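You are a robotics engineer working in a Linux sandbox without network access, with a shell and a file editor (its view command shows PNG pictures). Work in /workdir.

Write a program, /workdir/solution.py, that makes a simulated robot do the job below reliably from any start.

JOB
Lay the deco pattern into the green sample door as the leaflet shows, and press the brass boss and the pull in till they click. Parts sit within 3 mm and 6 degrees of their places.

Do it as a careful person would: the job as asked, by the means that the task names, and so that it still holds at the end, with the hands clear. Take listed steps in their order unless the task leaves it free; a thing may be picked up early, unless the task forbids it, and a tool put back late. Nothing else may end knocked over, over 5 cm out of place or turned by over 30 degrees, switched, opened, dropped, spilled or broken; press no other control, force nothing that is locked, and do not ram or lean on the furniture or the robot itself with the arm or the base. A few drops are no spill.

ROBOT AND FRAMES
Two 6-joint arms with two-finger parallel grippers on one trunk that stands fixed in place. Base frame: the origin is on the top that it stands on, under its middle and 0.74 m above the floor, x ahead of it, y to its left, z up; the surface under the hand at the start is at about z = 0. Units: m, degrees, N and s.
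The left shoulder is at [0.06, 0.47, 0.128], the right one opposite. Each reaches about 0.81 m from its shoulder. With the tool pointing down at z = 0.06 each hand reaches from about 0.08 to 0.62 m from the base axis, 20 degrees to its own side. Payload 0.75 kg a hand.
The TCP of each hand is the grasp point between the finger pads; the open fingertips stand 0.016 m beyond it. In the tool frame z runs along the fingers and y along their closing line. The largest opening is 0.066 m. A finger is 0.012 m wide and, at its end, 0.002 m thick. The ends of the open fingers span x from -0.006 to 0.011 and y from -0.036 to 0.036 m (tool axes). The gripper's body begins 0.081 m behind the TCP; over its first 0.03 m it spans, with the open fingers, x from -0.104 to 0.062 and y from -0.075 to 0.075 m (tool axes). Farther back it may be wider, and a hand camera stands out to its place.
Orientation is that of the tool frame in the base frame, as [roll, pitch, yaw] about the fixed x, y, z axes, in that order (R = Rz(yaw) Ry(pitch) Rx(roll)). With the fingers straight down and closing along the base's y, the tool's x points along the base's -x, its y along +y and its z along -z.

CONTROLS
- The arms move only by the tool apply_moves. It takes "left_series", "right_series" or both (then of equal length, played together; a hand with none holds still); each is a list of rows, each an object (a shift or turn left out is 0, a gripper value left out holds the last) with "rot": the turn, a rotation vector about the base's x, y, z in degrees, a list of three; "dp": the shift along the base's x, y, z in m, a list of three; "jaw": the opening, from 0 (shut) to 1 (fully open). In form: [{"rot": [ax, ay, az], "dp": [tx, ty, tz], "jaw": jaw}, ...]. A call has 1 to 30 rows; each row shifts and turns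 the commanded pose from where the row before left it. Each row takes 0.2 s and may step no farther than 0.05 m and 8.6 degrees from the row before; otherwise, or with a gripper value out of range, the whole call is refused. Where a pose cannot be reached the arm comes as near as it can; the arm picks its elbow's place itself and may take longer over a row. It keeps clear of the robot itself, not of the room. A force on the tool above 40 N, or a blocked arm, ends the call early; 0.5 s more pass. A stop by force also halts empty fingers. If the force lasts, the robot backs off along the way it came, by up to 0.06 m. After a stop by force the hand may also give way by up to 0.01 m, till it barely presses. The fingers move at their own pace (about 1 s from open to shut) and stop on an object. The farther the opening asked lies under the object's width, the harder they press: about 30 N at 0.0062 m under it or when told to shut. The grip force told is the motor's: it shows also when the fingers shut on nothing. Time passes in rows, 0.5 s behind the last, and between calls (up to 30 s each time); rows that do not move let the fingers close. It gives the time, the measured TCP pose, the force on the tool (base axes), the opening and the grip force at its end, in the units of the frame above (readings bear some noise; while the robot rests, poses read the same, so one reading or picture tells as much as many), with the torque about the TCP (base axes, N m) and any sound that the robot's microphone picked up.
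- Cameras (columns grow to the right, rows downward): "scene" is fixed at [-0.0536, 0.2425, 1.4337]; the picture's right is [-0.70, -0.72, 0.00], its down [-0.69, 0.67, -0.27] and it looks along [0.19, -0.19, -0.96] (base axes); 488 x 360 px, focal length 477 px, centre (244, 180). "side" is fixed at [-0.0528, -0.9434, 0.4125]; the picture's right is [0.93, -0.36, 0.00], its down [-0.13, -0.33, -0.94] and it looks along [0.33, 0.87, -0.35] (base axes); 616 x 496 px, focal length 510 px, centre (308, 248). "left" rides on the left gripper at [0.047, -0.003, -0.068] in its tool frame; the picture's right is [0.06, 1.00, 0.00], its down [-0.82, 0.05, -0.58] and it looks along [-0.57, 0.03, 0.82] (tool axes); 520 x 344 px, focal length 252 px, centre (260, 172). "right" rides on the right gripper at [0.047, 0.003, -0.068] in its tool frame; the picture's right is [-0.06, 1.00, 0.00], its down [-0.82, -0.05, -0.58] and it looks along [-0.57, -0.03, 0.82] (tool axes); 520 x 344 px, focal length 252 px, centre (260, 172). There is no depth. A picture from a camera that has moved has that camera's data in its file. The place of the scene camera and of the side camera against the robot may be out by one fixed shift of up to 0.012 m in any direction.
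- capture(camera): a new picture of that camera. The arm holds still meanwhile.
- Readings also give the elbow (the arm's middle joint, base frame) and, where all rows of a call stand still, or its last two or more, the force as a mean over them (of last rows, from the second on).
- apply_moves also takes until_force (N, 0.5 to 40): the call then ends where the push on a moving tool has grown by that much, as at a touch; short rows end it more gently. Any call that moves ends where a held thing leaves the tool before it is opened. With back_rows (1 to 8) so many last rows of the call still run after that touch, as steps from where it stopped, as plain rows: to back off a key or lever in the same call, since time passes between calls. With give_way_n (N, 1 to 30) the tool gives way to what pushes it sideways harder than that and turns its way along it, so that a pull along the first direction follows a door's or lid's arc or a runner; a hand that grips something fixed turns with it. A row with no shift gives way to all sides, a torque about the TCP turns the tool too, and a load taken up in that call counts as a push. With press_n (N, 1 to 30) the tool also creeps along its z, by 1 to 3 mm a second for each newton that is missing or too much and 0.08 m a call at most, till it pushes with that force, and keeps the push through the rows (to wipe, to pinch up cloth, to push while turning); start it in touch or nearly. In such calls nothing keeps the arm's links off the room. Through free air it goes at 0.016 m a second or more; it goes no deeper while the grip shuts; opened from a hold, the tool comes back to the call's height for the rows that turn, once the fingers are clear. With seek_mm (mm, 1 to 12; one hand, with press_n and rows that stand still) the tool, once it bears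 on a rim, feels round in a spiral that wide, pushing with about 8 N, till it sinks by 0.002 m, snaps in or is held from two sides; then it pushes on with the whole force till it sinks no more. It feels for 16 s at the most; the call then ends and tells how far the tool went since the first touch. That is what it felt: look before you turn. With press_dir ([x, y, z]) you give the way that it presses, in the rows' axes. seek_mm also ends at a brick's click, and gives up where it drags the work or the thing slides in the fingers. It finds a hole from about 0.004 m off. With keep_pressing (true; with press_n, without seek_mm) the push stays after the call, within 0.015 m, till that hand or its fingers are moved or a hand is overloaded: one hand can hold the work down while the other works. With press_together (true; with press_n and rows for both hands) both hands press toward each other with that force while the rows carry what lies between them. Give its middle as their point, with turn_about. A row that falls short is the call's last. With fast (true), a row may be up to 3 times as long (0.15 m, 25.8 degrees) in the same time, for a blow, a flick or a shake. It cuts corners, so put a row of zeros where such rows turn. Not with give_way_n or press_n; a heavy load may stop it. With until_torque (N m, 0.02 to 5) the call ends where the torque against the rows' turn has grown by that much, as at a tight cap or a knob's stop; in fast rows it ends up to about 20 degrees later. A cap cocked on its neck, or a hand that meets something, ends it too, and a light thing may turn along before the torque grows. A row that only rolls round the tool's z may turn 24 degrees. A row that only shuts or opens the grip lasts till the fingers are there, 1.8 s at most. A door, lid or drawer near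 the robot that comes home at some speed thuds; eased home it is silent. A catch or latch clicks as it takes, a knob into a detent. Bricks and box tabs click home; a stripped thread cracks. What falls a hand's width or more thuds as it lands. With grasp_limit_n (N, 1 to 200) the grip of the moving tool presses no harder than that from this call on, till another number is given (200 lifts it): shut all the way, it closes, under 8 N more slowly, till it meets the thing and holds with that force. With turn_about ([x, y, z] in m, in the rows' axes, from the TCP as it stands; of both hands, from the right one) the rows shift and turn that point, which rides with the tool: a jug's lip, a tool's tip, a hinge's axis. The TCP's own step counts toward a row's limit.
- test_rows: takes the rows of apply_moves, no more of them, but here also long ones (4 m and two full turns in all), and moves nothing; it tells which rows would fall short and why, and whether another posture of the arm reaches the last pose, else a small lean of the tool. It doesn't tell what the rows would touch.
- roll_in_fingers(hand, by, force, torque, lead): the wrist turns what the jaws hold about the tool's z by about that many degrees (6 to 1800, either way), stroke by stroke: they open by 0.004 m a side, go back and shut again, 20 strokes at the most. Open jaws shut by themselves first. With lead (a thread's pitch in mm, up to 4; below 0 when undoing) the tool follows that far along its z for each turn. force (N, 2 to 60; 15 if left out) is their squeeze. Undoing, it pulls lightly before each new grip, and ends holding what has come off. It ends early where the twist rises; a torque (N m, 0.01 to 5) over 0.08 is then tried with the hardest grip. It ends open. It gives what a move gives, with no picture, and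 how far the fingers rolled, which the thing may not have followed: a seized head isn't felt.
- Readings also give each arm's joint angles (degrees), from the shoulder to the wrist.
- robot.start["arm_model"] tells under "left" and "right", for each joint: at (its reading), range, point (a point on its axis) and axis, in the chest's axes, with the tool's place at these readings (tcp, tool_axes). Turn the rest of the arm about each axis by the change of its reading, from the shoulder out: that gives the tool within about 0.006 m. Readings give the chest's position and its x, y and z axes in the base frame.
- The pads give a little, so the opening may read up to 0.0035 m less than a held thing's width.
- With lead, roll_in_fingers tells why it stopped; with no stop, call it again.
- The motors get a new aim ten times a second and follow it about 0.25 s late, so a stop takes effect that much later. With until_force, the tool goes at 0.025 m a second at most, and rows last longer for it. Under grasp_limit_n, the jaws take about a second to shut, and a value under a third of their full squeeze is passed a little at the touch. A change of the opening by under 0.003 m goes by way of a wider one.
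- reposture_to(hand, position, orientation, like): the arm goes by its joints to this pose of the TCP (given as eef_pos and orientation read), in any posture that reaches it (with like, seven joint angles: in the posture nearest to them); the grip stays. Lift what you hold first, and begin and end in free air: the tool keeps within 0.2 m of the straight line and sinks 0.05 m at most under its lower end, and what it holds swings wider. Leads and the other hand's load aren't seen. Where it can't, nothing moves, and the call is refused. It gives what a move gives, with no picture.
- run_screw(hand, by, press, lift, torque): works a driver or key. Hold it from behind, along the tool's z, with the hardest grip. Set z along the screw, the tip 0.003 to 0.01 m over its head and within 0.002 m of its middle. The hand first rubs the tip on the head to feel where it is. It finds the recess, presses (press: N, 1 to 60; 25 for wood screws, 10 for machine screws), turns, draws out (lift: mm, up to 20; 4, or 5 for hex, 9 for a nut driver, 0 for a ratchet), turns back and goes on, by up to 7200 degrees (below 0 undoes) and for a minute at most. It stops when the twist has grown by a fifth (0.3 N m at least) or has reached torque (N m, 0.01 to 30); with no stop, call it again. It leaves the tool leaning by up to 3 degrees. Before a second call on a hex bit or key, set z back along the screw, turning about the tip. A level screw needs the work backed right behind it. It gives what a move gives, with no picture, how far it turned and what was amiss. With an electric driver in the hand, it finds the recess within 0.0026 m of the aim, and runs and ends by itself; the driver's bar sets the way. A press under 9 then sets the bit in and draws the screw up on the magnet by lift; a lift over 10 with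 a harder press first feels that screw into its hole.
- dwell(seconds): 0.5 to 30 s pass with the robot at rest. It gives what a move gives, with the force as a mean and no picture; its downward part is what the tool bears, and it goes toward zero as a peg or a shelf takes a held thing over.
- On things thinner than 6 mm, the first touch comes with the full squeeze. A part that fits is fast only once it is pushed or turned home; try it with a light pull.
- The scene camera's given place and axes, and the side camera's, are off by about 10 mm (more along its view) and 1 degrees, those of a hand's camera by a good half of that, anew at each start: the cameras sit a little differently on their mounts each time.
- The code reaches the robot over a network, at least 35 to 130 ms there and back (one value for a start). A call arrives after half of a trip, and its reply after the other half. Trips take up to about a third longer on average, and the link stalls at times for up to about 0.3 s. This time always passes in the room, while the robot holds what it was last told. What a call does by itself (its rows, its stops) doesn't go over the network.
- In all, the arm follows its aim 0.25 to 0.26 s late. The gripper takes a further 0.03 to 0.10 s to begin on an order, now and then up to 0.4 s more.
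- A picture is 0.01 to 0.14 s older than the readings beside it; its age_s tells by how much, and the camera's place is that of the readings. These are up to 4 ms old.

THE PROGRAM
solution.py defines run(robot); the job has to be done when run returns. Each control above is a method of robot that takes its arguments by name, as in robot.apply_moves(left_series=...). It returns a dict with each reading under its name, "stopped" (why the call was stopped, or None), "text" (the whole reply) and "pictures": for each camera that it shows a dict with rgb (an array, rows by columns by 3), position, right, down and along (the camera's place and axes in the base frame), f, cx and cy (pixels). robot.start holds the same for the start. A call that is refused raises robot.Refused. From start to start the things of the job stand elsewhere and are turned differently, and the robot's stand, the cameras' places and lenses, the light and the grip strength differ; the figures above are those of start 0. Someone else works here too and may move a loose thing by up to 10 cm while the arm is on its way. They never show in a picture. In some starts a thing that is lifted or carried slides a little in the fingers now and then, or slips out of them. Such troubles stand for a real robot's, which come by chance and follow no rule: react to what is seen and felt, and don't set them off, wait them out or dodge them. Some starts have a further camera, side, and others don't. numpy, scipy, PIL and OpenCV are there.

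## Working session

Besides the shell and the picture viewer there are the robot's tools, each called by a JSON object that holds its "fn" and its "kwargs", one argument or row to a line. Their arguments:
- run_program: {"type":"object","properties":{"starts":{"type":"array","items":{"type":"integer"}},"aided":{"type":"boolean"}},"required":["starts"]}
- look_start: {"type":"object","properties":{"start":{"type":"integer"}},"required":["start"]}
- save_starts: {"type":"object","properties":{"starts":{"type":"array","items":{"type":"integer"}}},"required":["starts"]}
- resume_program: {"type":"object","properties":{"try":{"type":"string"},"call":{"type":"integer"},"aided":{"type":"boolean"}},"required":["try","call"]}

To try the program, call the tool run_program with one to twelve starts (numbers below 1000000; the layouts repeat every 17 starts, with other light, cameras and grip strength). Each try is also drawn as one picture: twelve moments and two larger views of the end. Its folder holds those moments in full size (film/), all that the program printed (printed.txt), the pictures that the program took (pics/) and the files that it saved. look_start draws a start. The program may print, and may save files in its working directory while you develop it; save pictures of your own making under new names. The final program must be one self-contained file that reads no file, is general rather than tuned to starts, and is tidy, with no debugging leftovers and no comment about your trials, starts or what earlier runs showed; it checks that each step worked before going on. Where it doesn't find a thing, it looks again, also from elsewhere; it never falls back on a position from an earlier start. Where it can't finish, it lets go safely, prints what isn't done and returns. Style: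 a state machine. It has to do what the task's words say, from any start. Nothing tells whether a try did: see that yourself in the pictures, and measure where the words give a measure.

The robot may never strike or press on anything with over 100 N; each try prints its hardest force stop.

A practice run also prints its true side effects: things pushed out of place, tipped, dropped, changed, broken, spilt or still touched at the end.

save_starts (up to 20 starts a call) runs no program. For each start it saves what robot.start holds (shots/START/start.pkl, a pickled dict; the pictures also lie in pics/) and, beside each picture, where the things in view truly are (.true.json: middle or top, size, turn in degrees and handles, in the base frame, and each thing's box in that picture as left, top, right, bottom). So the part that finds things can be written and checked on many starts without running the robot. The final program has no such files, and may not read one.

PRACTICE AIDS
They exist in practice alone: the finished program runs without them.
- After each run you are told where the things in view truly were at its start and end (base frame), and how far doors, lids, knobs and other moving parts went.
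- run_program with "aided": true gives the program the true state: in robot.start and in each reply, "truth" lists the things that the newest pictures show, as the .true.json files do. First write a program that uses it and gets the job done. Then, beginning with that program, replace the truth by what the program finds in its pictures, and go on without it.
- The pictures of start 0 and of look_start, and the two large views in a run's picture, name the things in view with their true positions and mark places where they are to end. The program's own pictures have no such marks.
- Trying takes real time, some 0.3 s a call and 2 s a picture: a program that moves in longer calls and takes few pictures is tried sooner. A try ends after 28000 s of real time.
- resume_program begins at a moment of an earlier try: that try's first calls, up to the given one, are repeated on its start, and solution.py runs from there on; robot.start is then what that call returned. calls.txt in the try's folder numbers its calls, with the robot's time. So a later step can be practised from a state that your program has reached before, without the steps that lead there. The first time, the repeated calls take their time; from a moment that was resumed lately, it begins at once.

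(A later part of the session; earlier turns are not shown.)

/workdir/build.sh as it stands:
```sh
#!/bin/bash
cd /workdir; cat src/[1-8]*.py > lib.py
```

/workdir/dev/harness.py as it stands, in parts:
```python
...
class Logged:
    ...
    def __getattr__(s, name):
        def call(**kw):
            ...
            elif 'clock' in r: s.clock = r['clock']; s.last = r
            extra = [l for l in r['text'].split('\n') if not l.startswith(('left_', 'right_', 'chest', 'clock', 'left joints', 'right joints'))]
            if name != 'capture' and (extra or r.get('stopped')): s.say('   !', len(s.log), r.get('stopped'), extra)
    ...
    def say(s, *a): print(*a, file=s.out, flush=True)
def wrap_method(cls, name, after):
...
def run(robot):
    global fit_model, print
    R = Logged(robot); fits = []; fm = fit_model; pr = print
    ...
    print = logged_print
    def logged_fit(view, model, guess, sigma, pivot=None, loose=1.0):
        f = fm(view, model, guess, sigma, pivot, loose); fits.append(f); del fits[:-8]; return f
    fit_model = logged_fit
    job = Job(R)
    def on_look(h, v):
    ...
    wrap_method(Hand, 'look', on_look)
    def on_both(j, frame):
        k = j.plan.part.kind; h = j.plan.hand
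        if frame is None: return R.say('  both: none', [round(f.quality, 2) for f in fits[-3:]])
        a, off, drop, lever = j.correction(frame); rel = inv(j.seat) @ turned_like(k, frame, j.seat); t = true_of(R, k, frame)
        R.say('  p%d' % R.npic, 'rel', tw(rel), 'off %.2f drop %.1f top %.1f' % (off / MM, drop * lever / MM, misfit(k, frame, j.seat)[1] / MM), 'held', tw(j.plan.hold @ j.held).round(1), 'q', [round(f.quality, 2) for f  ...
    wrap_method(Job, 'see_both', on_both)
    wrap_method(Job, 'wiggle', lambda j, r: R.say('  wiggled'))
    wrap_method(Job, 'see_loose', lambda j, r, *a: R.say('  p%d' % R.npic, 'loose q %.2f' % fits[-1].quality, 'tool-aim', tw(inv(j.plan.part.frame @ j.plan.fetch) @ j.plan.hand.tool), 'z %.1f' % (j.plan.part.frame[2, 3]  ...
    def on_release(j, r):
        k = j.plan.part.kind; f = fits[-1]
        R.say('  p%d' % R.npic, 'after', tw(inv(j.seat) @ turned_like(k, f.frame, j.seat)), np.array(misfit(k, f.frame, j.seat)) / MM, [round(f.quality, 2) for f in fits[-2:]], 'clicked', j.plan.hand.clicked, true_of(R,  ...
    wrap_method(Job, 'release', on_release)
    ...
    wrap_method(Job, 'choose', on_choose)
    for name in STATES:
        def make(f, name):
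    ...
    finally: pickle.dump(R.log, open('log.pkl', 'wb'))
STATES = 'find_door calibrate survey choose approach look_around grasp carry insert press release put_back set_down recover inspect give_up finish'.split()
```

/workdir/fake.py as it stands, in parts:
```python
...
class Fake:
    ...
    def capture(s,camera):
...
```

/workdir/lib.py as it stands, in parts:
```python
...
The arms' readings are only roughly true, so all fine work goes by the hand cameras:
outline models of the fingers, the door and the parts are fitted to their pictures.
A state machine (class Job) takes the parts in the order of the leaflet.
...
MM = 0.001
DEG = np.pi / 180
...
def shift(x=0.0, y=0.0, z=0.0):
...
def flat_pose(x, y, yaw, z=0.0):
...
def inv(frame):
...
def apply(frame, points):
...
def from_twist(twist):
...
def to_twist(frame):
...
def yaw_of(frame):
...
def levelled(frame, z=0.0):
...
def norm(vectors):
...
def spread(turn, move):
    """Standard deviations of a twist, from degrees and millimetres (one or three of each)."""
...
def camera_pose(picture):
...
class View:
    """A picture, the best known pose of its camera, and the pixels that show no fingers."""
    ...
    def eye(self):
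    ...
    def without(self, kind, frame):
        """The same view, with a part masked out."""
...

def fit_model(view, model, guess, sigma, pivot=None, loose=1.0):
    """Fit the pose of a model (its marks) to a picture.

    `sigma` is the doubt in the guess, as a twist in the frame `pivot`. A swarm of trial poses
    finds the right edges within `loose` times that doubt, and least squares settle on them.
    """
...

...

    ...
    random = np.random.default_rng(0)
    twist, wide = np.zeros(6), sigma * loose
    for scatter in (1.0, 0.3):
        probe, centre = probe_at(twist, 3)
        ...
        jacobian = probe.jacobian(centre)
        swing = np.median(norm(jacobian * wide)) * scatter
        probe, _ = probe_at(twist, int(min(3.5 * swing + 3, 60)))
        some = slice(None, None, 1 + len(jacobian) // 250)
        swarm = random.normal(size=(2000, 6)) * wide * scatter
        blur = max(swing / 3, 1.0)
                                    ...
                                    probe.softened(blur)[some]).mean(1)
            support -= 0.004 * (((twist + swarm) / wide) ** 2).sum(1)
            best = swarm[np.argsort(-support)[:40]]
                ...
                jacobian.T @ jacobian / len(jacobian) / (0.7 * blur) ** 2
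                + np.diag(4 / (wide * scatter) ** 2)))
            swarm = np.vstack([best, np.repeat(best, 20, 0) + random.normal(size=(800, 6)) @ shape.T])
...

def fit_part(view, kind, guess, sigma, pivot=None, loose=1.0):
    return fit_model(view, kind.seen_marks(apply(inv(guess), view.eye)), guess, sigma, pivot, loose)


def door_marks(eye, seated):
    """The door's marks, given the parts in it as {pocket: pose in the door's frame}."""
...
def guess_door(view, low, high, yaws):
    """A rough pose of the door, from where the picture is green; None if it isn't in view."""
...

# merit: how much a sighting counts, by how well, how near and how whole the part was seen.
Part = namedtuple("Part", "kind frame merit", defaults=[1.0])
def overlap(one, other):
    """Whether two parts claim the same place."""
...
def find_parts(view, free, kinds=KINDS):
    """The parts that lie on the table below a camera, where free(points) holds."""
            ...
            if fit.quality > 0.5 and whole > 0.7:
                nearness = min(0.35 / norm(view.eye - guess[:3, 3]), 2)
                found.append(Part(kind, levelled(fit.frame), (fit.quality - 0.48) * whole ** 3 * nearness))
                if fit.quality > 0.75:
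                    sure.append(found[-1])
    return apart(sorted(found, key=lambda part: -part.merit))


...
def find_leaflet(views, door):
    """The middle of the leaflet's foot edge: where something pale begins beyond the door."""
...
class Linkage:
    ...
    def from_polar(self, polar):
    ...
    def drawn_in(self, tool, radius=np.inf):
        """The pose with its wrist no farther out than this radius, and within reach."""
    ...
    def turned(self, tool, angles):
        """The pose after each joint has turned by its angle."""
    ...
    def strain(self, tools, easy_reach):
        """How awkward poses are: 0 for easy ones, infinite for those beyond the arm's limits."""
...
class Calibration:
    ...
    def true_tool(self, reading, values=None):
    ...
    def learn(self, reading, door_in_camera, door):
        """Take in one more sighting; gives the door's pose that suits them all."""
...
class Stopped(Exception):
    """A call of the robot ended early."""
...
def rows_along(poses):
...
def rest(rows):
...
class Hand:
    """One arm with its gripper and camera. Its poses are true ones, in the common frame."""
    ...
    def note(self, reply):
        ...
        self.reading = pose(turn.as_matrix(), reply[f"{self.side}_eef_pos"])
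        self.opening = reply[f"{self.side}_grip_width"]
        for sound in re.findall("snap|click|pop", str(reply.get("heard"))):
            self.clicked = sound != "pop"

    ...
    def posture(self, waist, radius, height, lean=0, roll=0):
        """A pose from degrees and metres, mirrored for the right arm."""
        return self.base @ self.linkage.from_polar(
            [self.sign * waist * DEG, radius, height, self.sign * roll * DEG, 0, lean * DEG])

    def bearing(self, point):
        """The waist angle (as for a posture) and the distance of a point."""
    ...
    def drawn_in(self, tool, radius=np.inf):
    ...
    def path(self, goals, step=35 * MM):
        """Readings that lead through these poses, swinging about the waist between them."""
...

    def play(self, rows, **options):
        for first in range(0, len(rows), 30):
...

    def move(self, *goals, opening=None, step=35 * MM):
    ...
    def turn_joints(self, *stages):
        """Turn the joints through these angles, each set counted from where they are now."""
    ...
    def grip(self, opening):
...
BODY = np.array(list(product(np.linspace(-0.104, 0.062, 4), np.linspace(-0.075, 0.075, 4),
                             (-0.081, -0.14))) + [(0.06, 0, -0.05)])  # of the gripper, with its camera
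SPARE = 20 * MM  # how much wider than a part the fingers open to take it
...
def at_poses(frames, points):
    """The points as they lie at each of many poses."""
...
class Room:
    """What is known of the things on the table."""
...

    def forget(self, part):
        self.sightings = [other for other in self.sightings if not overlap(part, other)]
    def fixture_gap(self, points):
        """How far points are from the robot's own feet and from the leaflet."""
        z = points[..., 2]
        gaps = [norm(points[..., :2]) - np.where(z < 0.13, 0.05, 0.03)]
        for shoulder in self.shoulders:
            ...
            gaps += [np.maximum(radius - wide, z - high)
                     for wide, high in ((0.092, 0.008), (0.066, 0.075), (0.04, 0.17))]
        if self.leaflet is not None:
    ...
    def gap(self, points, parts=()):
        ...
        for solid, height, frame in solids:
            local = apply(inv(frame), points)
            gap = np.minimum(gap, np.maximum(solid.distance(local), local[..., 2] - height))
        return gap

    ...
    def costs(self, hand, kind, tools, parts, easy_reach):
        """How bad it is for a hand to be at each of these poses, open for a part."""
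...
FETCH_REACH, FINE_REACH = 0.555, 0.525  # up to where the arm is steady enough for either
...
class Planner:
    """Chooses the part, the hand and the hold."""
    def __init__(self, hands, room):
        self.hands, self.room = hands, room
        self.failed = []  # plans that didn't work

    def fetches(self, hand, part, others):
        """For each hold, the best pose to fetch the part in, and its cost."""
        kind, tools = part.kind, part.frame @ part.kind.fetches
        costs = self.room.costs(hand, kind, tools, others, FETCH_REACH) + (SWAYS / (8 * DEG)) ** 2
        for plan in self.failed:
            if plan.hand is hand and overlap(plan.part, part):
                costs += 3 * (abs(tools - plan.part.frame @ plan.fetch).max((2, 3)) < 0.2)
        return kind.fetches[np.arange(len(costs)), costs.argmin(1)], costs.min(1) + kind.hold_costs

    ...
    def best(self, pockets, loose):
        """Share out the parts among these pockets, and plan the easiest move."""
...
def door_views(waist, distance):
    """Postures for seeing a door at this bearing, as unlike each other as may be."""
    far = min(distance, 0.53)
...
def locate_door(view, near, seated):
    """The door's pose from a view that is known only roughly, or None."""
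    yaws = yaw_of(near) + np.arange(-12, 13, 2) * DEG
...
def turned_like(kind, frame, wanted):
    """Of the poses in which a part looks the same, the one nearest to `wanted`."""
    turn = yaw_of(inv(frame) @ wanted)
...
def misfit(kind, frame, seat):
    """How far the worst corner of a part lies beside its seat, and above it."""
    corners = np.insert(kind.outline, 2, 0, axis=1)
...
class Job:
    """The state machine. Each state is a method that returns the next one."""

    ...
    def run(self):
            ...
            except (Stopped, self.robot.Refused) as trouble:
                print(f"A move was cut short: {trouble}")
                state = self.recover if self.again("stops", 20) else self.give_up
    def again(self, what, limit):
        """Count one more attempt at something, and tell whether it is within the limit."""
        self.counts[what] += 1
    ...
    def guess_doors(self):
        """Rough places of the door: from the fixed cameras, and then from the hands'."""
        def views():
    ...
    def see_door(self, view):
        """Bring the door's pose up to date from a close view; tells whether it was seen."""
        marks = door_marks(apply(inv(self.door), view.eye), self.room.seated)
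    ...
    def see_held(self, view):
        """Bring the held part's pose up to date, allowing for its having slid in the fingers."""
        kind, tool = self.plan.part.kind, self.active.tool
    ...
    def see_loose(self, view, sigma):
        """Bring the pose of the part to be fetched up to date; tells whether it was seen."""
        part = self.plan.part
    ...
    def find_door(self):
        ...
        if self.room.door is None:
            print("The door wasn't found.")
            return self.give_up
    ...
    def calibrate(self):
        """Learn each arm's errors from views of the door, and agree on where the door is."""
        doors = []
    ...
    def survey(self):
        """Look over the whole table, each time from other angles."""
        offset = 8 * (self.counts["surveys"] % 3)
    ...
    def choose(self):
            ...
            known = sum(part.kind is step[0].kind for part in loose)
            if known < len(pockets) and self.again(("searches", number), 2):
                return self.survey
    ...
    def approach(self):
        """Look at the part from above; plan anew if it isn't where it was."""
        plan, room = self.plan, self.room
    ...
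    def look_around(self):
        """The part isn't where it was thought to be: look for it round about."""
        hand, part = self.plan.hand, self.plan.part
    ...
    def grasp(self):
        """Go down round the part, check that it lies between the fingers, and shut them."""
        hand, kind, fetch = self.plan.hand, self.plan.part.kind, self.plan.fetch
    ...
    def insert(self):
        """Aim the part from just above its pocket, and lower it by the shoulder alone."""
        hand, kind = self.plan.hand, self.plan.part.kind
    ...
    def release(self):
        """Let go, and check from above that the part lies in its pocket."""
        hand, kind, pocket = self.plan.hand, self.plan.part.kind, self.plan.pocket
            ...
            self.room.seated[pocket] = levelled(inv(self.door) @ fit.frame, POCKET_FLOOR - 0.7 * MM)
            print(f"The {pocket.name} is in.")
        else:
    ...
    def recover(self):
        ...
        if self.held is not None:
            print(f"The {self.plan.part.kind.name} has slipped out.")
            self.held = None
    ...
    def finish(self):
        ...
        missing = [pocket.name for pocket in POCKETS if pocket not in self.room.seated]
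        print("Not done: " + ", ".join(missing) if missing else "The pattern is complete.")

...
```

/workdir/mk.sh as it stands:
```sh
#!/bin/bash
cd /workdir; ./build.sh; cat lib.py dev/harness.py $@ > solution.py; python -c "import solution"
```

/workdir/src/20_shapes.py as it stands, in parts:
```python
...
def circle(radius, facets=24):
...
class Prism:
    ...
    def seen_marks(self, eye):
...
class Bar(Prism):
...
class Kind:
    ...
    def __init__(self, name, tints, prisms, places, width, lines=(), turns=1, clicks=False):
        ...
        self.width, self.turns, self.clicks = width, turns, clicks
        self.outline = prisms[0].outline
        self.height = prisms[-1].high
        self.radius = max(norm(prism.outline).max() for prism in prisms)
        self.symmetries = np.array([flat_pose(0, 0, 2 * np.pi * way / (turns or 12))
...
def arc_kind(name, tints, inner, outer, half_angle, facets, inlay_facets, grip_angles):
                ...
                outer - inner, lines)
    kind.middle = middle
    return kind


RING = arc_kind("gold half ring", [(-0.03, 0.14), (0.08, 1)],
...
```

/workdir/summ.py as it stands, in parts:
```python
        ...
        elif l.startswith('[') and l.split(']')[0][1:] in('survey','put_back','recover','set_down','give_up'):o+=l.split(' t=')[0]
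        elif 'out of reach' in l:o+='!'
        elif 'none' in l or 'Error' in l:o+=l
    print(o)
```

View /workdir/v/a.png

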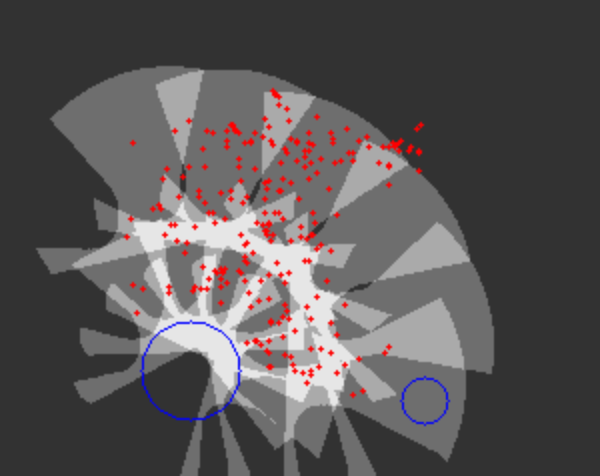

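```bash
cd /workdir && cp -r src /tmp/src_009 && python - <<'E'
def sub(f,a,b):
    s=open(f).read();assert a in s,(f,a);open(f,'w').write(s.replace(a,b,1))
f='src/20_shapes.py'
sub(f,'''        self.outline = prisms[0].outline
''','''        self.outline = prisms[0].outline
        self.slides = [np.eye(4)]  # small motions that hardly change how it looks
''')
sub(f,'''    kind.middle = middle
''','''    kind.middle = middle
    kind.slides = [shift(y=-middle) @ flat_pose(0, 0, slide * MM / middle) @ shift(y=middle)
                   for slide in (0, 1.5, -1.5, 3, -3, 4.5, -4.5)]
''')
f='src/30_vision.py'
sub(f,'''def fit_model(view, model, guess, sigma, pivot=None, loose=1.0):''','''def fit_model(view, model, guess, sigma, pivot=None):''')
sub(f,'''finds the right edges within `loose` times that doubt, and''','''finds the right edges within that doubt, and''')
sub(f,'''    twist, wide = np.zeros(6), sigma * loose
''','''    twist = np.zeros(6)
''')
s=open(f).read();s=s.replace('jacobian * wide','jacobian * sigma').replace('6)) * wide','6)) * sigma').replace('swarm) / wide','swarm) / sigma').replace('(wide * scatter)','(sigma * scatter)');open(f,'w').write(s)
sub(f,'''def fit_part(view, kind, guess, sigma, pivot=None, loose=1.0):
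    return fit_model(view, kind.seen_marks(apply(inv(guess), view.eye)), guess, sigma, pivot, loose)
''','''def fit_part(view, kind, guess, sigma, pivot=None):
    return fit_model(view, kind.seen_marks(apply(inv(guess), view.eye)), guess, sigma, pivot)


def fit_closely(view, kind, guess, sigma, pivot=None):
    """Fit a part, and then again from starts near by: an arc fits nearly as well when slid along."""
    rough = fit_part(view, kind, guess, sigma, pivot)
    fits = [fit_part(view, kind, rough.frame @ slide, spread([0.4, 0.7, 0.5], [0.6, 0.6, 1]), pivot)
            for slide in kind.slides]
    return fits[np.argmax([fit.quality - 0.002 * rank for rank, fit in enumerate(fits)])]
''')
f='src/36_parts.py'
sub(f,'''                nearness = min(0.35 / norm(view.eye - guess[:3, 3]), 2)
                found.append(Part(kind, levelled(fit.frame), (fit.quality - 0.48) * whole ** 3 * nearness))
                if fit.quality > 0.75:
''','''                size = min(7 * kind.radius / norm(view.eye - guess[:3, 3]), 2)
                found.append(Part(kind, levelled(fit.frame), (fit.quality - 0.48) * whole ** 3 * size))
                if fit.quality > 0.68:
''')
sub(f,"by how well, how near and how whole","by how well, how large and how whole")
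f='src/50_hand.py'
sub(f,'''        self.opening = reply[f"{self.side}_grip_width"]
''','''        self.opening = reply[f"{self.side}_grip_width"]
        self.fell_short = any("out of reach" in key for key in reply)
''')
sub(f,'''        """A pose from degrees and metres, mirrored for the right arm."""
        return self.base @ self.linkage.from_polar(
            [self.sign * waist * DEG, radius, height, self.sign * roll * DEG, 0, lean * DEG])
''','''        """A pose from degrees and metres, mirrored for the right arm, leaning as the wrist allows."""
        tools = np.array([self.linkage.from_polar(
            [self.sign * waist * DEG, radius, height, self.sign * roll * DEG, 0, (lean - less) * DEG])
            for less in range(0, 30, 3)])
        return self.base @ tools[np.isinf(self.linkage.strain(tools, 1)).argmin()]
''')
sub(f,'''    def play(self, rows, **options):''','''    def reaches(self, *goals):
        """Whether the robot itself finds this way clear of its body and within its limits."""
        poses = self.path([self.drawn_in(goal) for goal in goals])
        poses = poses[:1] + poses[:0:-(1 + len(poses) // 30)][::-1]
        reply = self.robot.test_rows(**{f"{self.side}_series": rows_along(poses)})
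        return f"{self.side} hand would fall short" not in reply

    def play(self, rows, **options):''')
f='src/55_room.py'
sub(f,'''np.where(z < 0.13, 0.05, 0.03)]''','''np.where(z < 0.05, 0.055, 0.03)]''')
sub(f,'''((0.092, 0.008), (0.066, 0.075), (0.04, 0.17))''','''((0.1, 0.045), (0.07, 0.085), (0.04, 0.15))''')
sub(f,'''    def forget(self, part):''','''    def inlaid(self):
        return [Part(pocket.kind, self.door @ frame) for pocket, frame in self.seated.items()]

    def forget(self, part):''')
sub(f,'''        self.failed = []  # plans that didn't work
''','''        self.failed = []  # plans that didn't work
        self.barred = []  # plans that the robot can't reach
''')
sub(f,'''        costs = self.room.costs(hand, kind, tools, others, FETCH_REACH) + (SWAYS / (8 * DEG)) ** 2
        for plan in self.failed:
            if plan.hand is hand and overlap(plan.part, part):
                costs += 3 * (abs(tools - plan.part.frame @ plan.fetch).max((2, 3)) < 0.2)
''','''        costs = self.room.costs(hand, kind, tools, others + self.room.inlaid(), FETCH_REACH)
        costs += (SWAYS / (8 * DEG)) ** 2
        for plans, penalty, likeness in ((self.failed, 3, 0.2), (self.barred, 30, 0.08)):
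            for plan in plans:
                if plan.hand is hand and overlap(plan.part, part):
                    costs += penalty * (abs(tools - plan.part.frame @ plan.fetch).max((2, 3)) < likeness)
''')
sub(f,'''            local = apply(inv(frame), points)
            gap = np.minimum(gap, np.maximum(solid.distance(local), local[..., 2] - height))
''','''            local = apply(inv(frame), points)
            gap = np.minimum(gap, np.maximum(solid.distance(local), local[..., 2] - height))
''')
E
cat > src/60_job.py <<'E'

# -------------------------------------------------------------------------- the job

# Postures: waist angle, wrist radius and height, lean, roll.
PARKED = (25, 0.22, 0.33)
SURVEY = ([(waist, 0.28, 0.24, 35) for waist in (25, -2, -29, -56, -83, -110)]
          + [(-95, 0.3, 0.33, 15)] + [(waist, 0.36, 0.33, 15) for waist in (-78, -56, -34, -12, 10)])
TRAVEL_HEIGHT = 75 * MM  # of the fingertips
ENTRY = 3 * MM  # how far above its seat a part is as it enters the pocket
HOVER = 9 * MM  # how far above that it waits while it is aimed
EMPTY = 1.2 * MM  # fingers that shut farther than this hold nothing

# Joint angles from the waist to the tool. Each joint stops short of its command by its friction,
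# so for fine moves all of them back off first and arrive from the same side.
SHOULDER = np.array([0, 1.0, 0, 0, 0, 0])  # lowers the hand
BACK_OFF = np.array([0.6, -2.5, -1.0, 1.0, 1.0, 1.5]) * DEG
LAG = np.array([0.2, 0, -0.2, 0, 0.25, 0.2]) * DEG
WIGGLE = np.array([0.5, 0, 0.35, 0, 0.7, 1.0]) * DEG


def door_views(waist, distance):
    """Postures for seeing a door at this bearing, as unlike each other as may be."""
    far = min(distance, 0.53)
    return [(waist + 3, far - 0.1, 0.2, 15), (waist - 12, far - 0.07, 0.2, 0, -60),
            (waist + 8, far, 0.17, 0, -140), (waist + 3, far - 0.02, 0.16, 0, 100),
            (waist + 15, 0.26, 0.35, 15), (waist - 8, 0.26, 0.35, 15), (waist - 25, 0.26, 0.35, 15)]


def locate_door(view, near, seated):
    """The door's pose from a view that is known only roughly, or None."""
    yaws = yaw_of(near) + np.arange(-12, 13, 2) * DEG
    guess = guess_door(view, near[:2, 3] - 0.3, near[:2, 3] + 0.3, yaws)
    if guess is None:
        return None
    fit = fit_model(view, door_marks(apply(inv(guess), view.eye), seated), guess,
                    spread([2.5, 2.5, 2], [8, 8, 12]))
    return fit.frame if fit.quality > 0.72 and fit.count > 200 else None


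def turned_like(kind, frame, wanted):
    """Of the poses in which a part looks the same, the one nearest to `wanted`."""
    turn = yaw_of(inv(frame) @ wanted)
    if kind.turns:
        turn = round(turn * kind.turns / (2 * np.pi)) * 2 * np.pi / kind.turns
    return frame @ flat_pose(0, 0, turn)


def misfit(kind, frame, seat):
    """How far the worst corner of a part lies beside its seat, and above it."""
    corners = np.insert(kind.outline, 2, 0, axis=1)
    offsets = apply(inv(seat) @ turned_like(kind, frame, seat), corners) - corners
    return norm(offsets[:, :2]).max(), offsets[:, 2].max()


def is_seated(kind, frame, seat):
    beside, above = misfit(kind, frame, seat)
    return beside < 3.5 * MM and above < 2.4 * MM


class Job:
    """The state machine. Each state is a method that returns the next one."""

    def __init__(self, robot):
        self.robot = robot
        self.hands = [Hand(robot, side) for side in ("left", "right")]
        self.room = Room(self.hands)
        self.planner = Planner(self.hands, self.room)
        self.door_guesses = self.guess_doors()
        self.active = None  # the hand that is out of its parking place
        self.plan = None
        self.held = None  # the pose in the tool frame of the part in the hand
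        self.door = None  # the door as the active hand has last seen it
        self.counts = Counter()

    def run(self):
        state = self.find_door
        while state:
            try:
                state = state()
            except (Stopped, self.robot.Refused) as trouble:
                print(f"A move was cut short: {trouble}")
                state = self.recover

    def again(self, what, limit):
        """Count one more attempt at something, and tell whether it is within the limit."""
        self.counts[what] += 1
        return self.counts[what] <= limit

    # ---- moving about

    def use(self, hand):
        if self.active not in (None, hand):
            self.travel(self.active, self.active.posture(*PARKED), WIDEST)
        self.active = hand

    def routes(self, hand, goal):
        """Ways to a pose, over the parts and round the pole and the leaflet, the safest first."""
        def raised(tool, height, radius=np.inf):
            return hand.drawn_in(shift(z=max(height - apply(tool, TIP)[2], 0)) @ tool, radius)

        def risk(route):
            tools = np.array([hand.calibration.true_tool(reading) for reading in hand.path(route)])
            points = at_poses(hand.base @ tools, np.vstack([BODY, load]))
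            crowding = np.maximum(25 * MM - self.room.fixture_gap(points).min(1), 0) / (5 * MM)
            return (crowding ** 2).sum() + 5 * np.isinf(hand.linkage.strain(tools, 1)).sum()

        swing = WIDEST / 2 if self.held is None else self.plan.part.kind.radius + 15 * MM
        load = np.insert(circle(swing, 8), 2, 0, axis=1) + TIP
        start, end = raised(hand.tool, TRAVEL_HEIGHT), raised(goal, TRAVEL_HEIGHT)
        routes = [[start, raised(start, height, radius), raised(end, height, radius), end, goal]
                  for height, radius in product((TRAVEL_HEIGHT, 2 * TRAVEL_HEIGHT), (np.inf, 0.42, 0.32))]
        risks = [risk(route) + 3 * detour for detour, route in enumerate(routes)]
        return [routes[index] for index in np.argsort(risks) if risks[index] < min(risks) + 50]

    def travel(self, hand, goal, opening=None):
        if apply(hand.tool, TIP)[2] < TRAVEL_HEIGHT - 15 * MM:
            hand.move(shift(z=TRAVEL_HEIGHT - apply(hand.tool, TIP)[2]) @ hand.tool, step=20 * MM)
        routes = self.routes(hand, goal)
        hand.move(*next((route for route in routes if hand.reaches(*route)), routes[0]), opening=opening)

    def look_from(self, hand, posture):
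        self.use(hand)
        self.travel(hand, hand.posture(*posture), WIDEST)
        return hand.look()

    def let_go(self, opening):
        """Open the fingers a little, draw them out along themselves, and open them wide."""
        self.held = None
        self.active.grip(opening)
        self.active.move(self.active.tool @ shift(z=-45 * MM), step=15 * MM)
        self.active.grip(WIDEST)

    # ---- seeing

    def guess_doors(self):
        """Rough places of the door: from the fixed cameras, and then from the hands'."""
        def views():
            for camera in ("scene", "side"):
                if camera in self.robot.start["pictures"]:
                    picture = self.robot.capture(camera=camera)["pictures"][camera]
                    yield View(picture, camera_pose(picture))
            for hand, waist in product(self.hands, (-45, -70)):
                yield self.look_from(hand, (waist, 0.3, 0.35, 15))

        for view in views():
            door = guess_door(view, (0.05, -0.4), (0.6, 0.4), np.arange(-30, 31, 3) * DEG)
            if door is not None:
                yield door

    def see_door(self, view, doubt=1):
        """Bring the door's pose up to date from a close view; tells whether it was seen."""
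        marks = door_marks(apply(inv(self.door), view.eye), self.room.seated)
        fit = fit_model(view, marks, self.door, doubt * spread(0.7, 2.5), shift(*self.active.tool[:3, 3]))
        if fit.quality > 0.5:
            self.door = fit.frame
        return fit.quality > 0.5

    def see_held(self, view, doubt=1):
        """Bring the held part's pose up to date, allowing for its having slid in the fingers."""
        kind, tool = self.plan.part.kind, self.active.tool
        guess, pivot = tool @ self.held, tool @ shift(*TIP)
        fit = fit_part(view, kind, guess, spread([0.4, 0.7, 0.4], [0.5, 0.5, 0.7]), pivot)
        slid = fit_closely(view, kind, guess, spread([0.5, 6, 4], [5, 1, 4]), pivot)
        if slid.quality > fit.quality + 0.04 / doubt ** 2:
            fit = slid
        if fit.quality > 0.45:
            self.held = inv(tool) @ fit.frame
        return fit.quality > 0.45

    def see_both(self, doubt=1):
        """The held part's pose, with the door's brought up to date."""
        hand = self.active
        view = hand.look()
        if hand.opening < EMPTY or not self.see_held(view, doubt):
            raise Stopped("the part isn't where it was in the fingers")
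        frame = hand.tool @ self.held
        if not self.see_door(view.without(self.plan.part.kind, frame), doubt):
            raise Stopped("the door isn't where it was")
        return frame

    def see_loose(self, view, sigma):
        """Bring the pose of the part to be fetched up to date; tells whether it was seen."""
        part = self.plan.part
        fit = fit_closely(view, part.kind, part.frame, sigma)
        if fit.quality > 0.55:
            frame = turned_like(part.kind, fit.frame, part.frame)
            self.plan = self.plan._replace(part=part._replace(frame=frame))
        return fit.quality > 0.55

    @property
    def seat(self):
        return self.door @ inv(self.room.door) @ self.plan.goal

    # ---- fine moves

    def correction(self, frame):
        """For a held part: the joint angles that bring it to the pocket's mouth, how far off it
        would be if the shoulder alone lowered it, that angle, and the shoulder's lever."""
        hand, kind = self.plan.hand, self.plan.part.kind
        mouth = turned_like(kind, self.seat, frame) @ shift(z=ENTRY)
        tool = inv(hand.base) @ hand.tool
        slopes = np.transpose([
            to_twist(inv(tool @ self.held) @ hand.linkage.turned(tool, 1e-4 * axis) @ self.held) / 1e-4
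            for axis in np.eye(6)])
        wanted = to_twist(inv(frame) @ mouth)
        weights = 1 / np.r_[1 * DEG, 1 * DEG, 0.2 * MM / kind.radius, 0.2 * MM, 0.2 * MM, 0.2 * MM]
        angles = np.linalg.lstsq(np.vstack([weights[:, None] * slopes, np.diag(1 - SHOULDER) / (2 * DEG)]),
                                 np.r_[weights * wanted, np.zeros(6)], rcond=None)[0]
        drop = wanted[5] / slopes[5, 1]
        left = wanted - drop * slopes[:, 1]
        return angles, norm(left[3:5]) + abs(left[2]) * kind.radius, drop, -slopes[5, 1]

    def creep(self, angles):
        """Turn the joints by these angles, lifting first and arriving from the usual side."""
        self.active.turn_joints(SHOULDER * (min(angles[1], 0) + BACK_OFF[1]), angles + BACK_OFF,
                                angles + BACK_OFF, angles + BACK_OFF / 3, angles)

    def rub(self, angles):
        """Slide the part on the pocket's rim by these joint angles, and wiggle it there."""
        turns = np.linspace(0, 2.5, 21)[:, None] * 2 * np.pi * [1, 0, 1, 0, 1, 1.6]
        sizes = WIGGLE * np.interp(range(21), (0, 6, 12, 20), (0.4, 1, 1, 0.4))[:, None]
        circling = sizes * np.sin(turns + np.pi / 2 * np.array([0, 0, 1, 0, 1, 0]))
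        self.active.turn_joints(*(angles + LAG + circling), angles + LAG)

    # ---- states: getting to know the room

    def find_door(self):
        for hand in self.hands:
            self.travel(hand, hand.posture(*PARKED), WIDEST)
        self.room.door = next(self.door_guesses, None)
        if self.room.door is None:
            print("The door wasn't found.")
            return self.finish
        return self.calibrate

    def calibrate(self):
        """Learn each arm's errors from views of the door, and agree on where the door is."""
        doors = []
        for hand in self.hands:
            door = self.room.door
            hand.calibration.sightings.clear()
            for posture in door_views(*hand.bearing(door[:3, 3])):
                view = self.look_from(hand, posture)
                seen = locate_door(view, door, {})
                if seen is not None:
                    door = hand.calibration.learn(hand.reading, inv(view.frame) @ seen, door)
            if len(hand.calibration.sightings) < 3:
                return self.find_door
            doors.append(door)
        self.room.door = levelled(np.mean(doors, axis=0))
        for hand, door in zip(self.hands, doors):
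            hand.base = self.room.door @ inv(door)
        return self.survey

    def survey(self):
        """Look over the whole table, each time from other angles."""
        offset = 8 * (self.counts["surveys"] % 3)
        self.counts["surveys"] += 1
        views = [self.look_from(hand, (waist + offset, *others))
                 for hand in self.hands[::-1] for waist, *others in SURVEY]
        if self.room.leaflet is None:
            self.room.leaflet = find_leaflet(views, self.room.door)
        self.room.sightings = [part for view in views
                               for part in find_parts(view, self.room.is_open_table)]
        return self.choose

    # ---- states: one part after the other

    def choose(self):
        room = self.room
        for number, step in enumerate(STEPS):
            pockets = [pocket for pocket in step if pocket not in room.seated]
            if not pockets or not self.again(("plans", number), 30 + 5 * len(step)):
                continue
            loose = room.loose()
            known = sum(part.kind is step[0].kind for part in loose)
            if known < len(pockets) and self.again(("searches", number), 2):
                return self.survey
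            if known:
                self.plan = self.planner.best(pockets, loose)
                if np.isfinite(self.plan.cost):
                    return self.approach
        return self.inspect

    def approach(self):
        """Look at the part from above; plan anew if it isn't where it was."""
        plan, room = self.plan, self.room
        hand, part = plan.hand, plan.part
        self.use(hand)
        fetch = part.frame @ plan.fetch
        above = fetch @ shift(10 * MM, 0, -80 * MM)
        if not any(hand.reaches(*route, shift(z=-4 * MM) @ fetch) for route in self.routes(hand, above)[:2]):
            self.planner.barred.append(plan)
            return self.choose
        self.travel(hand, above, WIDEST)
        view = hand.look()
        found = find_parts(view, room.is_open_table)
        room.sightings += found
        here = [other for other in found if other.kind is part.kind and overlap(part, other)]
        if here:
            room.forget(part)
            room.sightings += here
            frame = turned_like(part.kind, here[0].frame, part.frame)
            if misfit(part.kind, frame, part.frame)[0] > 15 * MM:
                return self.choose
            self.plan = plan._replace(part=part._replace(frame=frame))
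        return self.grasp if self.see_loose(view, spread([0.4, 0.4, 1.5], [2, 2, 3])) else self.look_around

    def look_around(self):
        """The part isn't where it was thought to be: look for it round about."""
        hand, part = self.plan.hand, self.plan.part
        print(f"Looking for the {part.kind.name}.")
        self.room.forget(part)
        waist, distance = hand.bearing(part.frame[:3, 3])
        for turn, lean in ((0, 20), (18, 25), (-18, 25)):
            view = self.look_from(hand, (waist + turn, np.clip(distance - 0.03, 0.18, 0.48), 0.28, lean))
            self.room.sightings += find_parts(view, self.room.is_open_table)
        return self.choose

    def grasp(self):
        """Go down round the part, check that it lies between the fingers, and shut them."""
        hand, kind, fetch = self.plan.hand, self.plan.part.kind, self.plan.fetch
        bias = np.zeros(3)
        for attempt in range(3):
            if attempt:
                hand.move(hand.tool @ shift(z=-70 * MM), step=20 * MM)
            for back, step in ((30 * MM, 35 * MM), (0, 15 * MM)):
                hand.move(shift(*-bias) @ self.plan.part.frame @ fetch @ shift(z=-back),
                          opening=kind.width + SPARE, step=step)
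                if not self.see_loose(hand.look(), spread([0.5, 0.5, 1.5], [2, 2, 1.5])):
                    return self.look_around
            aim = self.plan.part.frame @ fetch
            miss = apply(hand.tool, TIP) - apply(aim, TIP)
            if norm(miss[:2]) < 4.5 * MM and abs(miss[2]) < 3 * MM:
                return self.shut
            if hand.fell_short:
                break
            bias += 0.6 * miss
        self.planner.failed.append(self.plan)
        hand.move(hand.tool @ shift(z=-45 * MM), step=15 * MM)
        return self.choose

    def shut(self):
        plan, hand, kind = self.plan, self.plan.hand, self.plan.part.kind
        slack = to_twist(inv(plan.part.frame @ plan.fetch) @ hand.tool) * [0, 1, 0, 1, 0, 1]
        hand.grip(0)
        if not 0.3 * kind.width < hand.opening < kind.width + 4 * MM:
            self.planner.failed.append(plan)
            self.let_go(kind.width + SPARE)
            return self.look_around
        self.held = inv(plan.hold @ from_twist(slack))
        self.room.forget(plan.part)
        return self.carry

    def carry(self):
        hand = self.plan.hand
        self.travel(hand, shift(z=35 * MM) @ self.plan.goal @ inv(self.held))
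        self.door, hand.clicked = self.room.door, False
        return self.insert if self.plan.pocket else self.set_down

    def insert(self):
        """Aim the part from just above its pocket, and lower it by the shoulder alone."""
        hand, kind = self.plan.hand, self.plan.part.kind
        frame = self.see_both(doubt=2)
        for _ in range(6):
            for aiming in range(7):
                angles, off, drop, lever = self.correction(frame)
                ready = aiming and off < (0.5 + 0.3 * aiming) * MM and 3 * MM < drop * lever < 2 * HOVER
                if ready:
                    break
                gain = 1 if off > 3 * MM or drop * lever > 2 * HOVER else 0.6
                self.creep(gain * (angles - SHOULDER * HOVER / lever))
                frame = self.see_both()
            if not ready:
                continue
            lowering = SHOULDER * (drop + (ENTRY + 3 * MM) / lever)
            hand.turn_joints(lowering / 2, lowering)
            frame = self.see_both()
            for _ in range(2):
                if not self.is_home(frame) and misfit(kind, frame, self.seat)[0] < 4.5 * MM:
                    self.rub(self.correction(frame)[0])
                    frame = self.see_both()
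            if self.is_home(frame):
                return self.press if kind.clicks else self.release
            self.creep(-lowering)
            frame = self.see_both()
        self.planner.failed.append(self.plan)
        return self.put_back

    def is_home(self, frame):
        kind = self.plan.part.kind
        return kind.clicks and self.plan.hand.clicked or is_seated(kind, frame, self.seat)

    def press(self):
        """Press the part home; if the fingers slide down it, take it higher up."""
        hand = self.plan.hand
        for force in (10, 16, 20, 24):
            if not hand.clicked and force > 16:
                hand.grip(hand.opening + 8 * MM)
                hand.move(shift(z=25 * MM) @ hand.tool, step=10 * MM)
                hand.move(shift(z=2 * MM) @ self.seat @ self.plan.hold, step=10 * MM)
                hand.grip(0)
            if not hand.clicked:
                hand.play(rest(8), press_n=force, press_dir=[0, 0, -1])
        return self.release

    def release(self):
        """Let go, and check from above that the part lies in its pocket."""
        hand, kind, pocket = self.plan.hand, self.plan.part.kind, self.plan.pocket
        self.room.seated[pocket] = pocket.seat
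        self.let_go(hand.opening + 12 * MM)
        del self.room.seated[pocket]
        for look in range(2):
            if look:
                hand.move(hand.tool @ shift(12 * MM, 0, -10 * MM))
            view = hand.look()
            self.see_door(view.without(kind, self.seat))
            fit = fit_closely(view, kind, self.seat, spread(1.5, [1.5, 1.5, 2.5]))
            if hand.clicked if kind.clicks else fit.quality > 0.5 and is_seated(kind, fit.frame, self.seat):
                self.room.seated[pocket] = pocket.seat @ shift(z=-0.5 * MM)
                print(f"The {pocket.name} is in.")
                return self.choose
        print(f"The {pocket.name} isn't in yet.")
        self.room.sightings.append(Part(kind, fit.frame))
        return self.choose

    def put_back(self):
        self.plan = self.plan._replace(goal=levelled(self.plan.part.frame), pocket=None)
        return self.carry

    def set_down(self):
        hand, kind, goal = self.plan.hand, self.plan.part.kind, self.plan.goal
        self.see_held(hand.look(), doubt=2)
        hand.move(shift(z=20 * MM) @ goal @ inv(self.held))
        hand.move(shift(z=-2 * MM) @ goal @ inv(self.held), step=10 * MM)
        self.room.sightings.append(Part(kind, goal))
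        self.let_go(kind.width + SPARE)
        return self.choose

    def recover(self):
        hand = self.active
        if not self.again("stops", 25):
            return self.finish if self.again("endings", 2) else None
        if self.held is None:
            return self.choose if self.counts["surveys"] else self.find_door
        hand.play(rest(2))
        if hand.opening > EMPTY:
            return self.carry if self.again(("carries", self.counts["grasps"]), 3) else self.put_back
        print(f"The {self.plan.part.kind.name} has slipped out.")
        self.plan = self.plan._replace(part=Part(self.plan.part.kind, levelled(hand.tool @ self.held)))
        self.held = None
        return self.look_around

    # ---- states: the end

    def inspect(self):
        return self.finish

    def finish(self):
        self.use(None)
        missing = [pocket.name for pocket in POCKETS if pocket not in self.room.seated]
        print("Not done: " + ", ".join(missing) if missing else "The pattern is complete.")


def run(robot):
    Job(robot).run()
E
python - <<'E'
def sub(f,a,b):
    s=open(f).read();assert a in s,(f,a);open(f,'w').write(s.replace(a,b,1))
f='/workdir/src/60_job.py'
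sub(f,'''        self.held = inv(plan.hold @ from_twist(slack))
''','''        self.held = inv(plan.hold @ from_twist(slack))
        self.counts["grasps"] += 1
''')
f='/workdir/dev/harness.py'
sub(f,"'left joints', 'right joints'))]","'left joints', 'right joints', 'stops so far'))]\n            if name == 'test_rows':\n                if any('fall short' in k for k in r): s.say('   ?', len(s.log), r['text'][:30], r['text'][r['text'].find('('):][:70])\n                return r")
sub(f,'''    def logged_fit(view, model, guess, sigma, pivot=None, loose=1.0):
        f = fm(view, model, guess, sigma, pivot, loose); fits.append(f); del fits[:-8]; return f
    fit_model = logged_fit
''','''    def logged_fit(*a, **k):
        f = fm(*a, **k); fits.append(f); del fits[:-20]; return f
    fit_model = logged_fit
    fc = fit_closely; close = []
    def logged_close(*a, **k):
        f = fc(*a, **k); close[:] = [f]; return f
    fit_closely = logged_close
''')
sub(f,'global fit_model, print','global fit_model, fit_closely, print')
sub(f,"def on_both(j, frame):","def on_both(j, frame, *a):")
sub(f,"        if frame is None: return R.say('  both: none', [round(f.quality, 2) for f in fits[-3:]])\n","")
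sub(f,"[round(f.quality, 2) for f in fits[-3:]], fits[-1].count","[round(f.quality, 2) for f in (fits[-3 - len(k.slides)], close[0], fits[-1])], fits[-1].count")
sub(f,"wrap_method(Job, 'wiggle', lambda j, r: R.say('  wiggled'))","wrap_method(Job, 'rub', lambda j, r, *a: R.say('  wiggled'))")
sub(f,"% fits[-1].quality, 'tool-aim'","% close[0].quality, 'tool-aim'")
sub(f,"k = j.plan.part.kind; f = fits[-1]","k = j.plan.part.kind; f = close[0]")
sub(f,"[round(f.quality, 2) for f in fits[-2:]], 'clicked'","[round(f.quality, 2) for f in (fits[-2 - len(k.slides)], f)], 'clicked'")
sub(f,"    for name in STATES:","""    def on_around(j, r):
        R.say('  p%d' % R.npic, 'TRUTH', [(t['centre'], t['yaw'], t.get('tilt'), t.get('foot_top_z')) for t in R.truth or [] if t['name'] == j.plan.part.kind.name and norm(t['centre'][:2] - j.plan.part.frame[:2, 3]) < .13], j.plan.part.frame[:3, 3] / MM)
    wrap_method(Job, 'look_around', on_around)
    for name in STATES:""")
sub(f,"grasp carry","grasp shut carry");sub(f,"inspect give_up finish","inspect finish")
sub('/workdir/summ.py',"        elif 'out of reach' in l:o+='!'","        elif 'out of reach' in l:o+='!'\n        elif l.startswith('   ?'):o+='?'\n        elif 'TRUTH' in l:o+=l")
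E
./mk.sh && python -m pyflakes lib.py 2>/dev/null; timeout 500 python t22.py
```

```text
0 0.3 
1 0.3 halfring r c4 l10 s8 r0.56/0.51
2 0.3 
3 0.3 tabpull r c5 l-28 s8 r0.59/0.49
4 0.3 
5 0.4 greenarc l c4 l-10 s8 r0.59/0.38; greenarc r c8 l-28 s8 r0.25/0.38
6 0.4 
7 0.4 tealarc l c4 l-10 s8 r0.41/0.55
8 0.4 greenarc l c4 l0 s0 r0.50/0.50
9 0.3 
10 0.4 tabpull r c4 l-28 s8 r0.57/0.53
11 0.4 
12 0.4 
13 0.4 
14 0.4 
15 0.4 
16 0.3 
```

```bash
cd /workdir && python - <<'E'
def sub(f,a,b):
    s=open(f).read();assert a in s,(f,a);open(f,'w').write(s.replace(a,b,1))
sub('/workdir/src/60_job.py','''        room.sightings += found
        here = [other for other in found if other.kind is part.kind and overlap(part, other)]
        if here:
            room.forget(part)
            room.sightings += here
            frame = turned_like(part.kind, here[0].frame, part.frame)
            if misfit(part.kind, frame, part.frame)[0] > 15 * MM:
                return self.choose
            self.plan = plan._replace(part=part._replace(frame=frame))
''','''        here = next((other for other in found if overlap(part, other)), None)
        if here:
            room.forget(part)
        room.sightings += found
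        if here:
            frame = turned_like(part.kind, here.frame, part.frame)
            if here.kind is not part.kind or misfit(part.kind, frame, part.frame)[0] > 15 * MM:
                return self.choose
            self.plan = plan._replace(part=part._replace(frame=frame))
''')
E
./mk.sh
```

```text
(no output)
```

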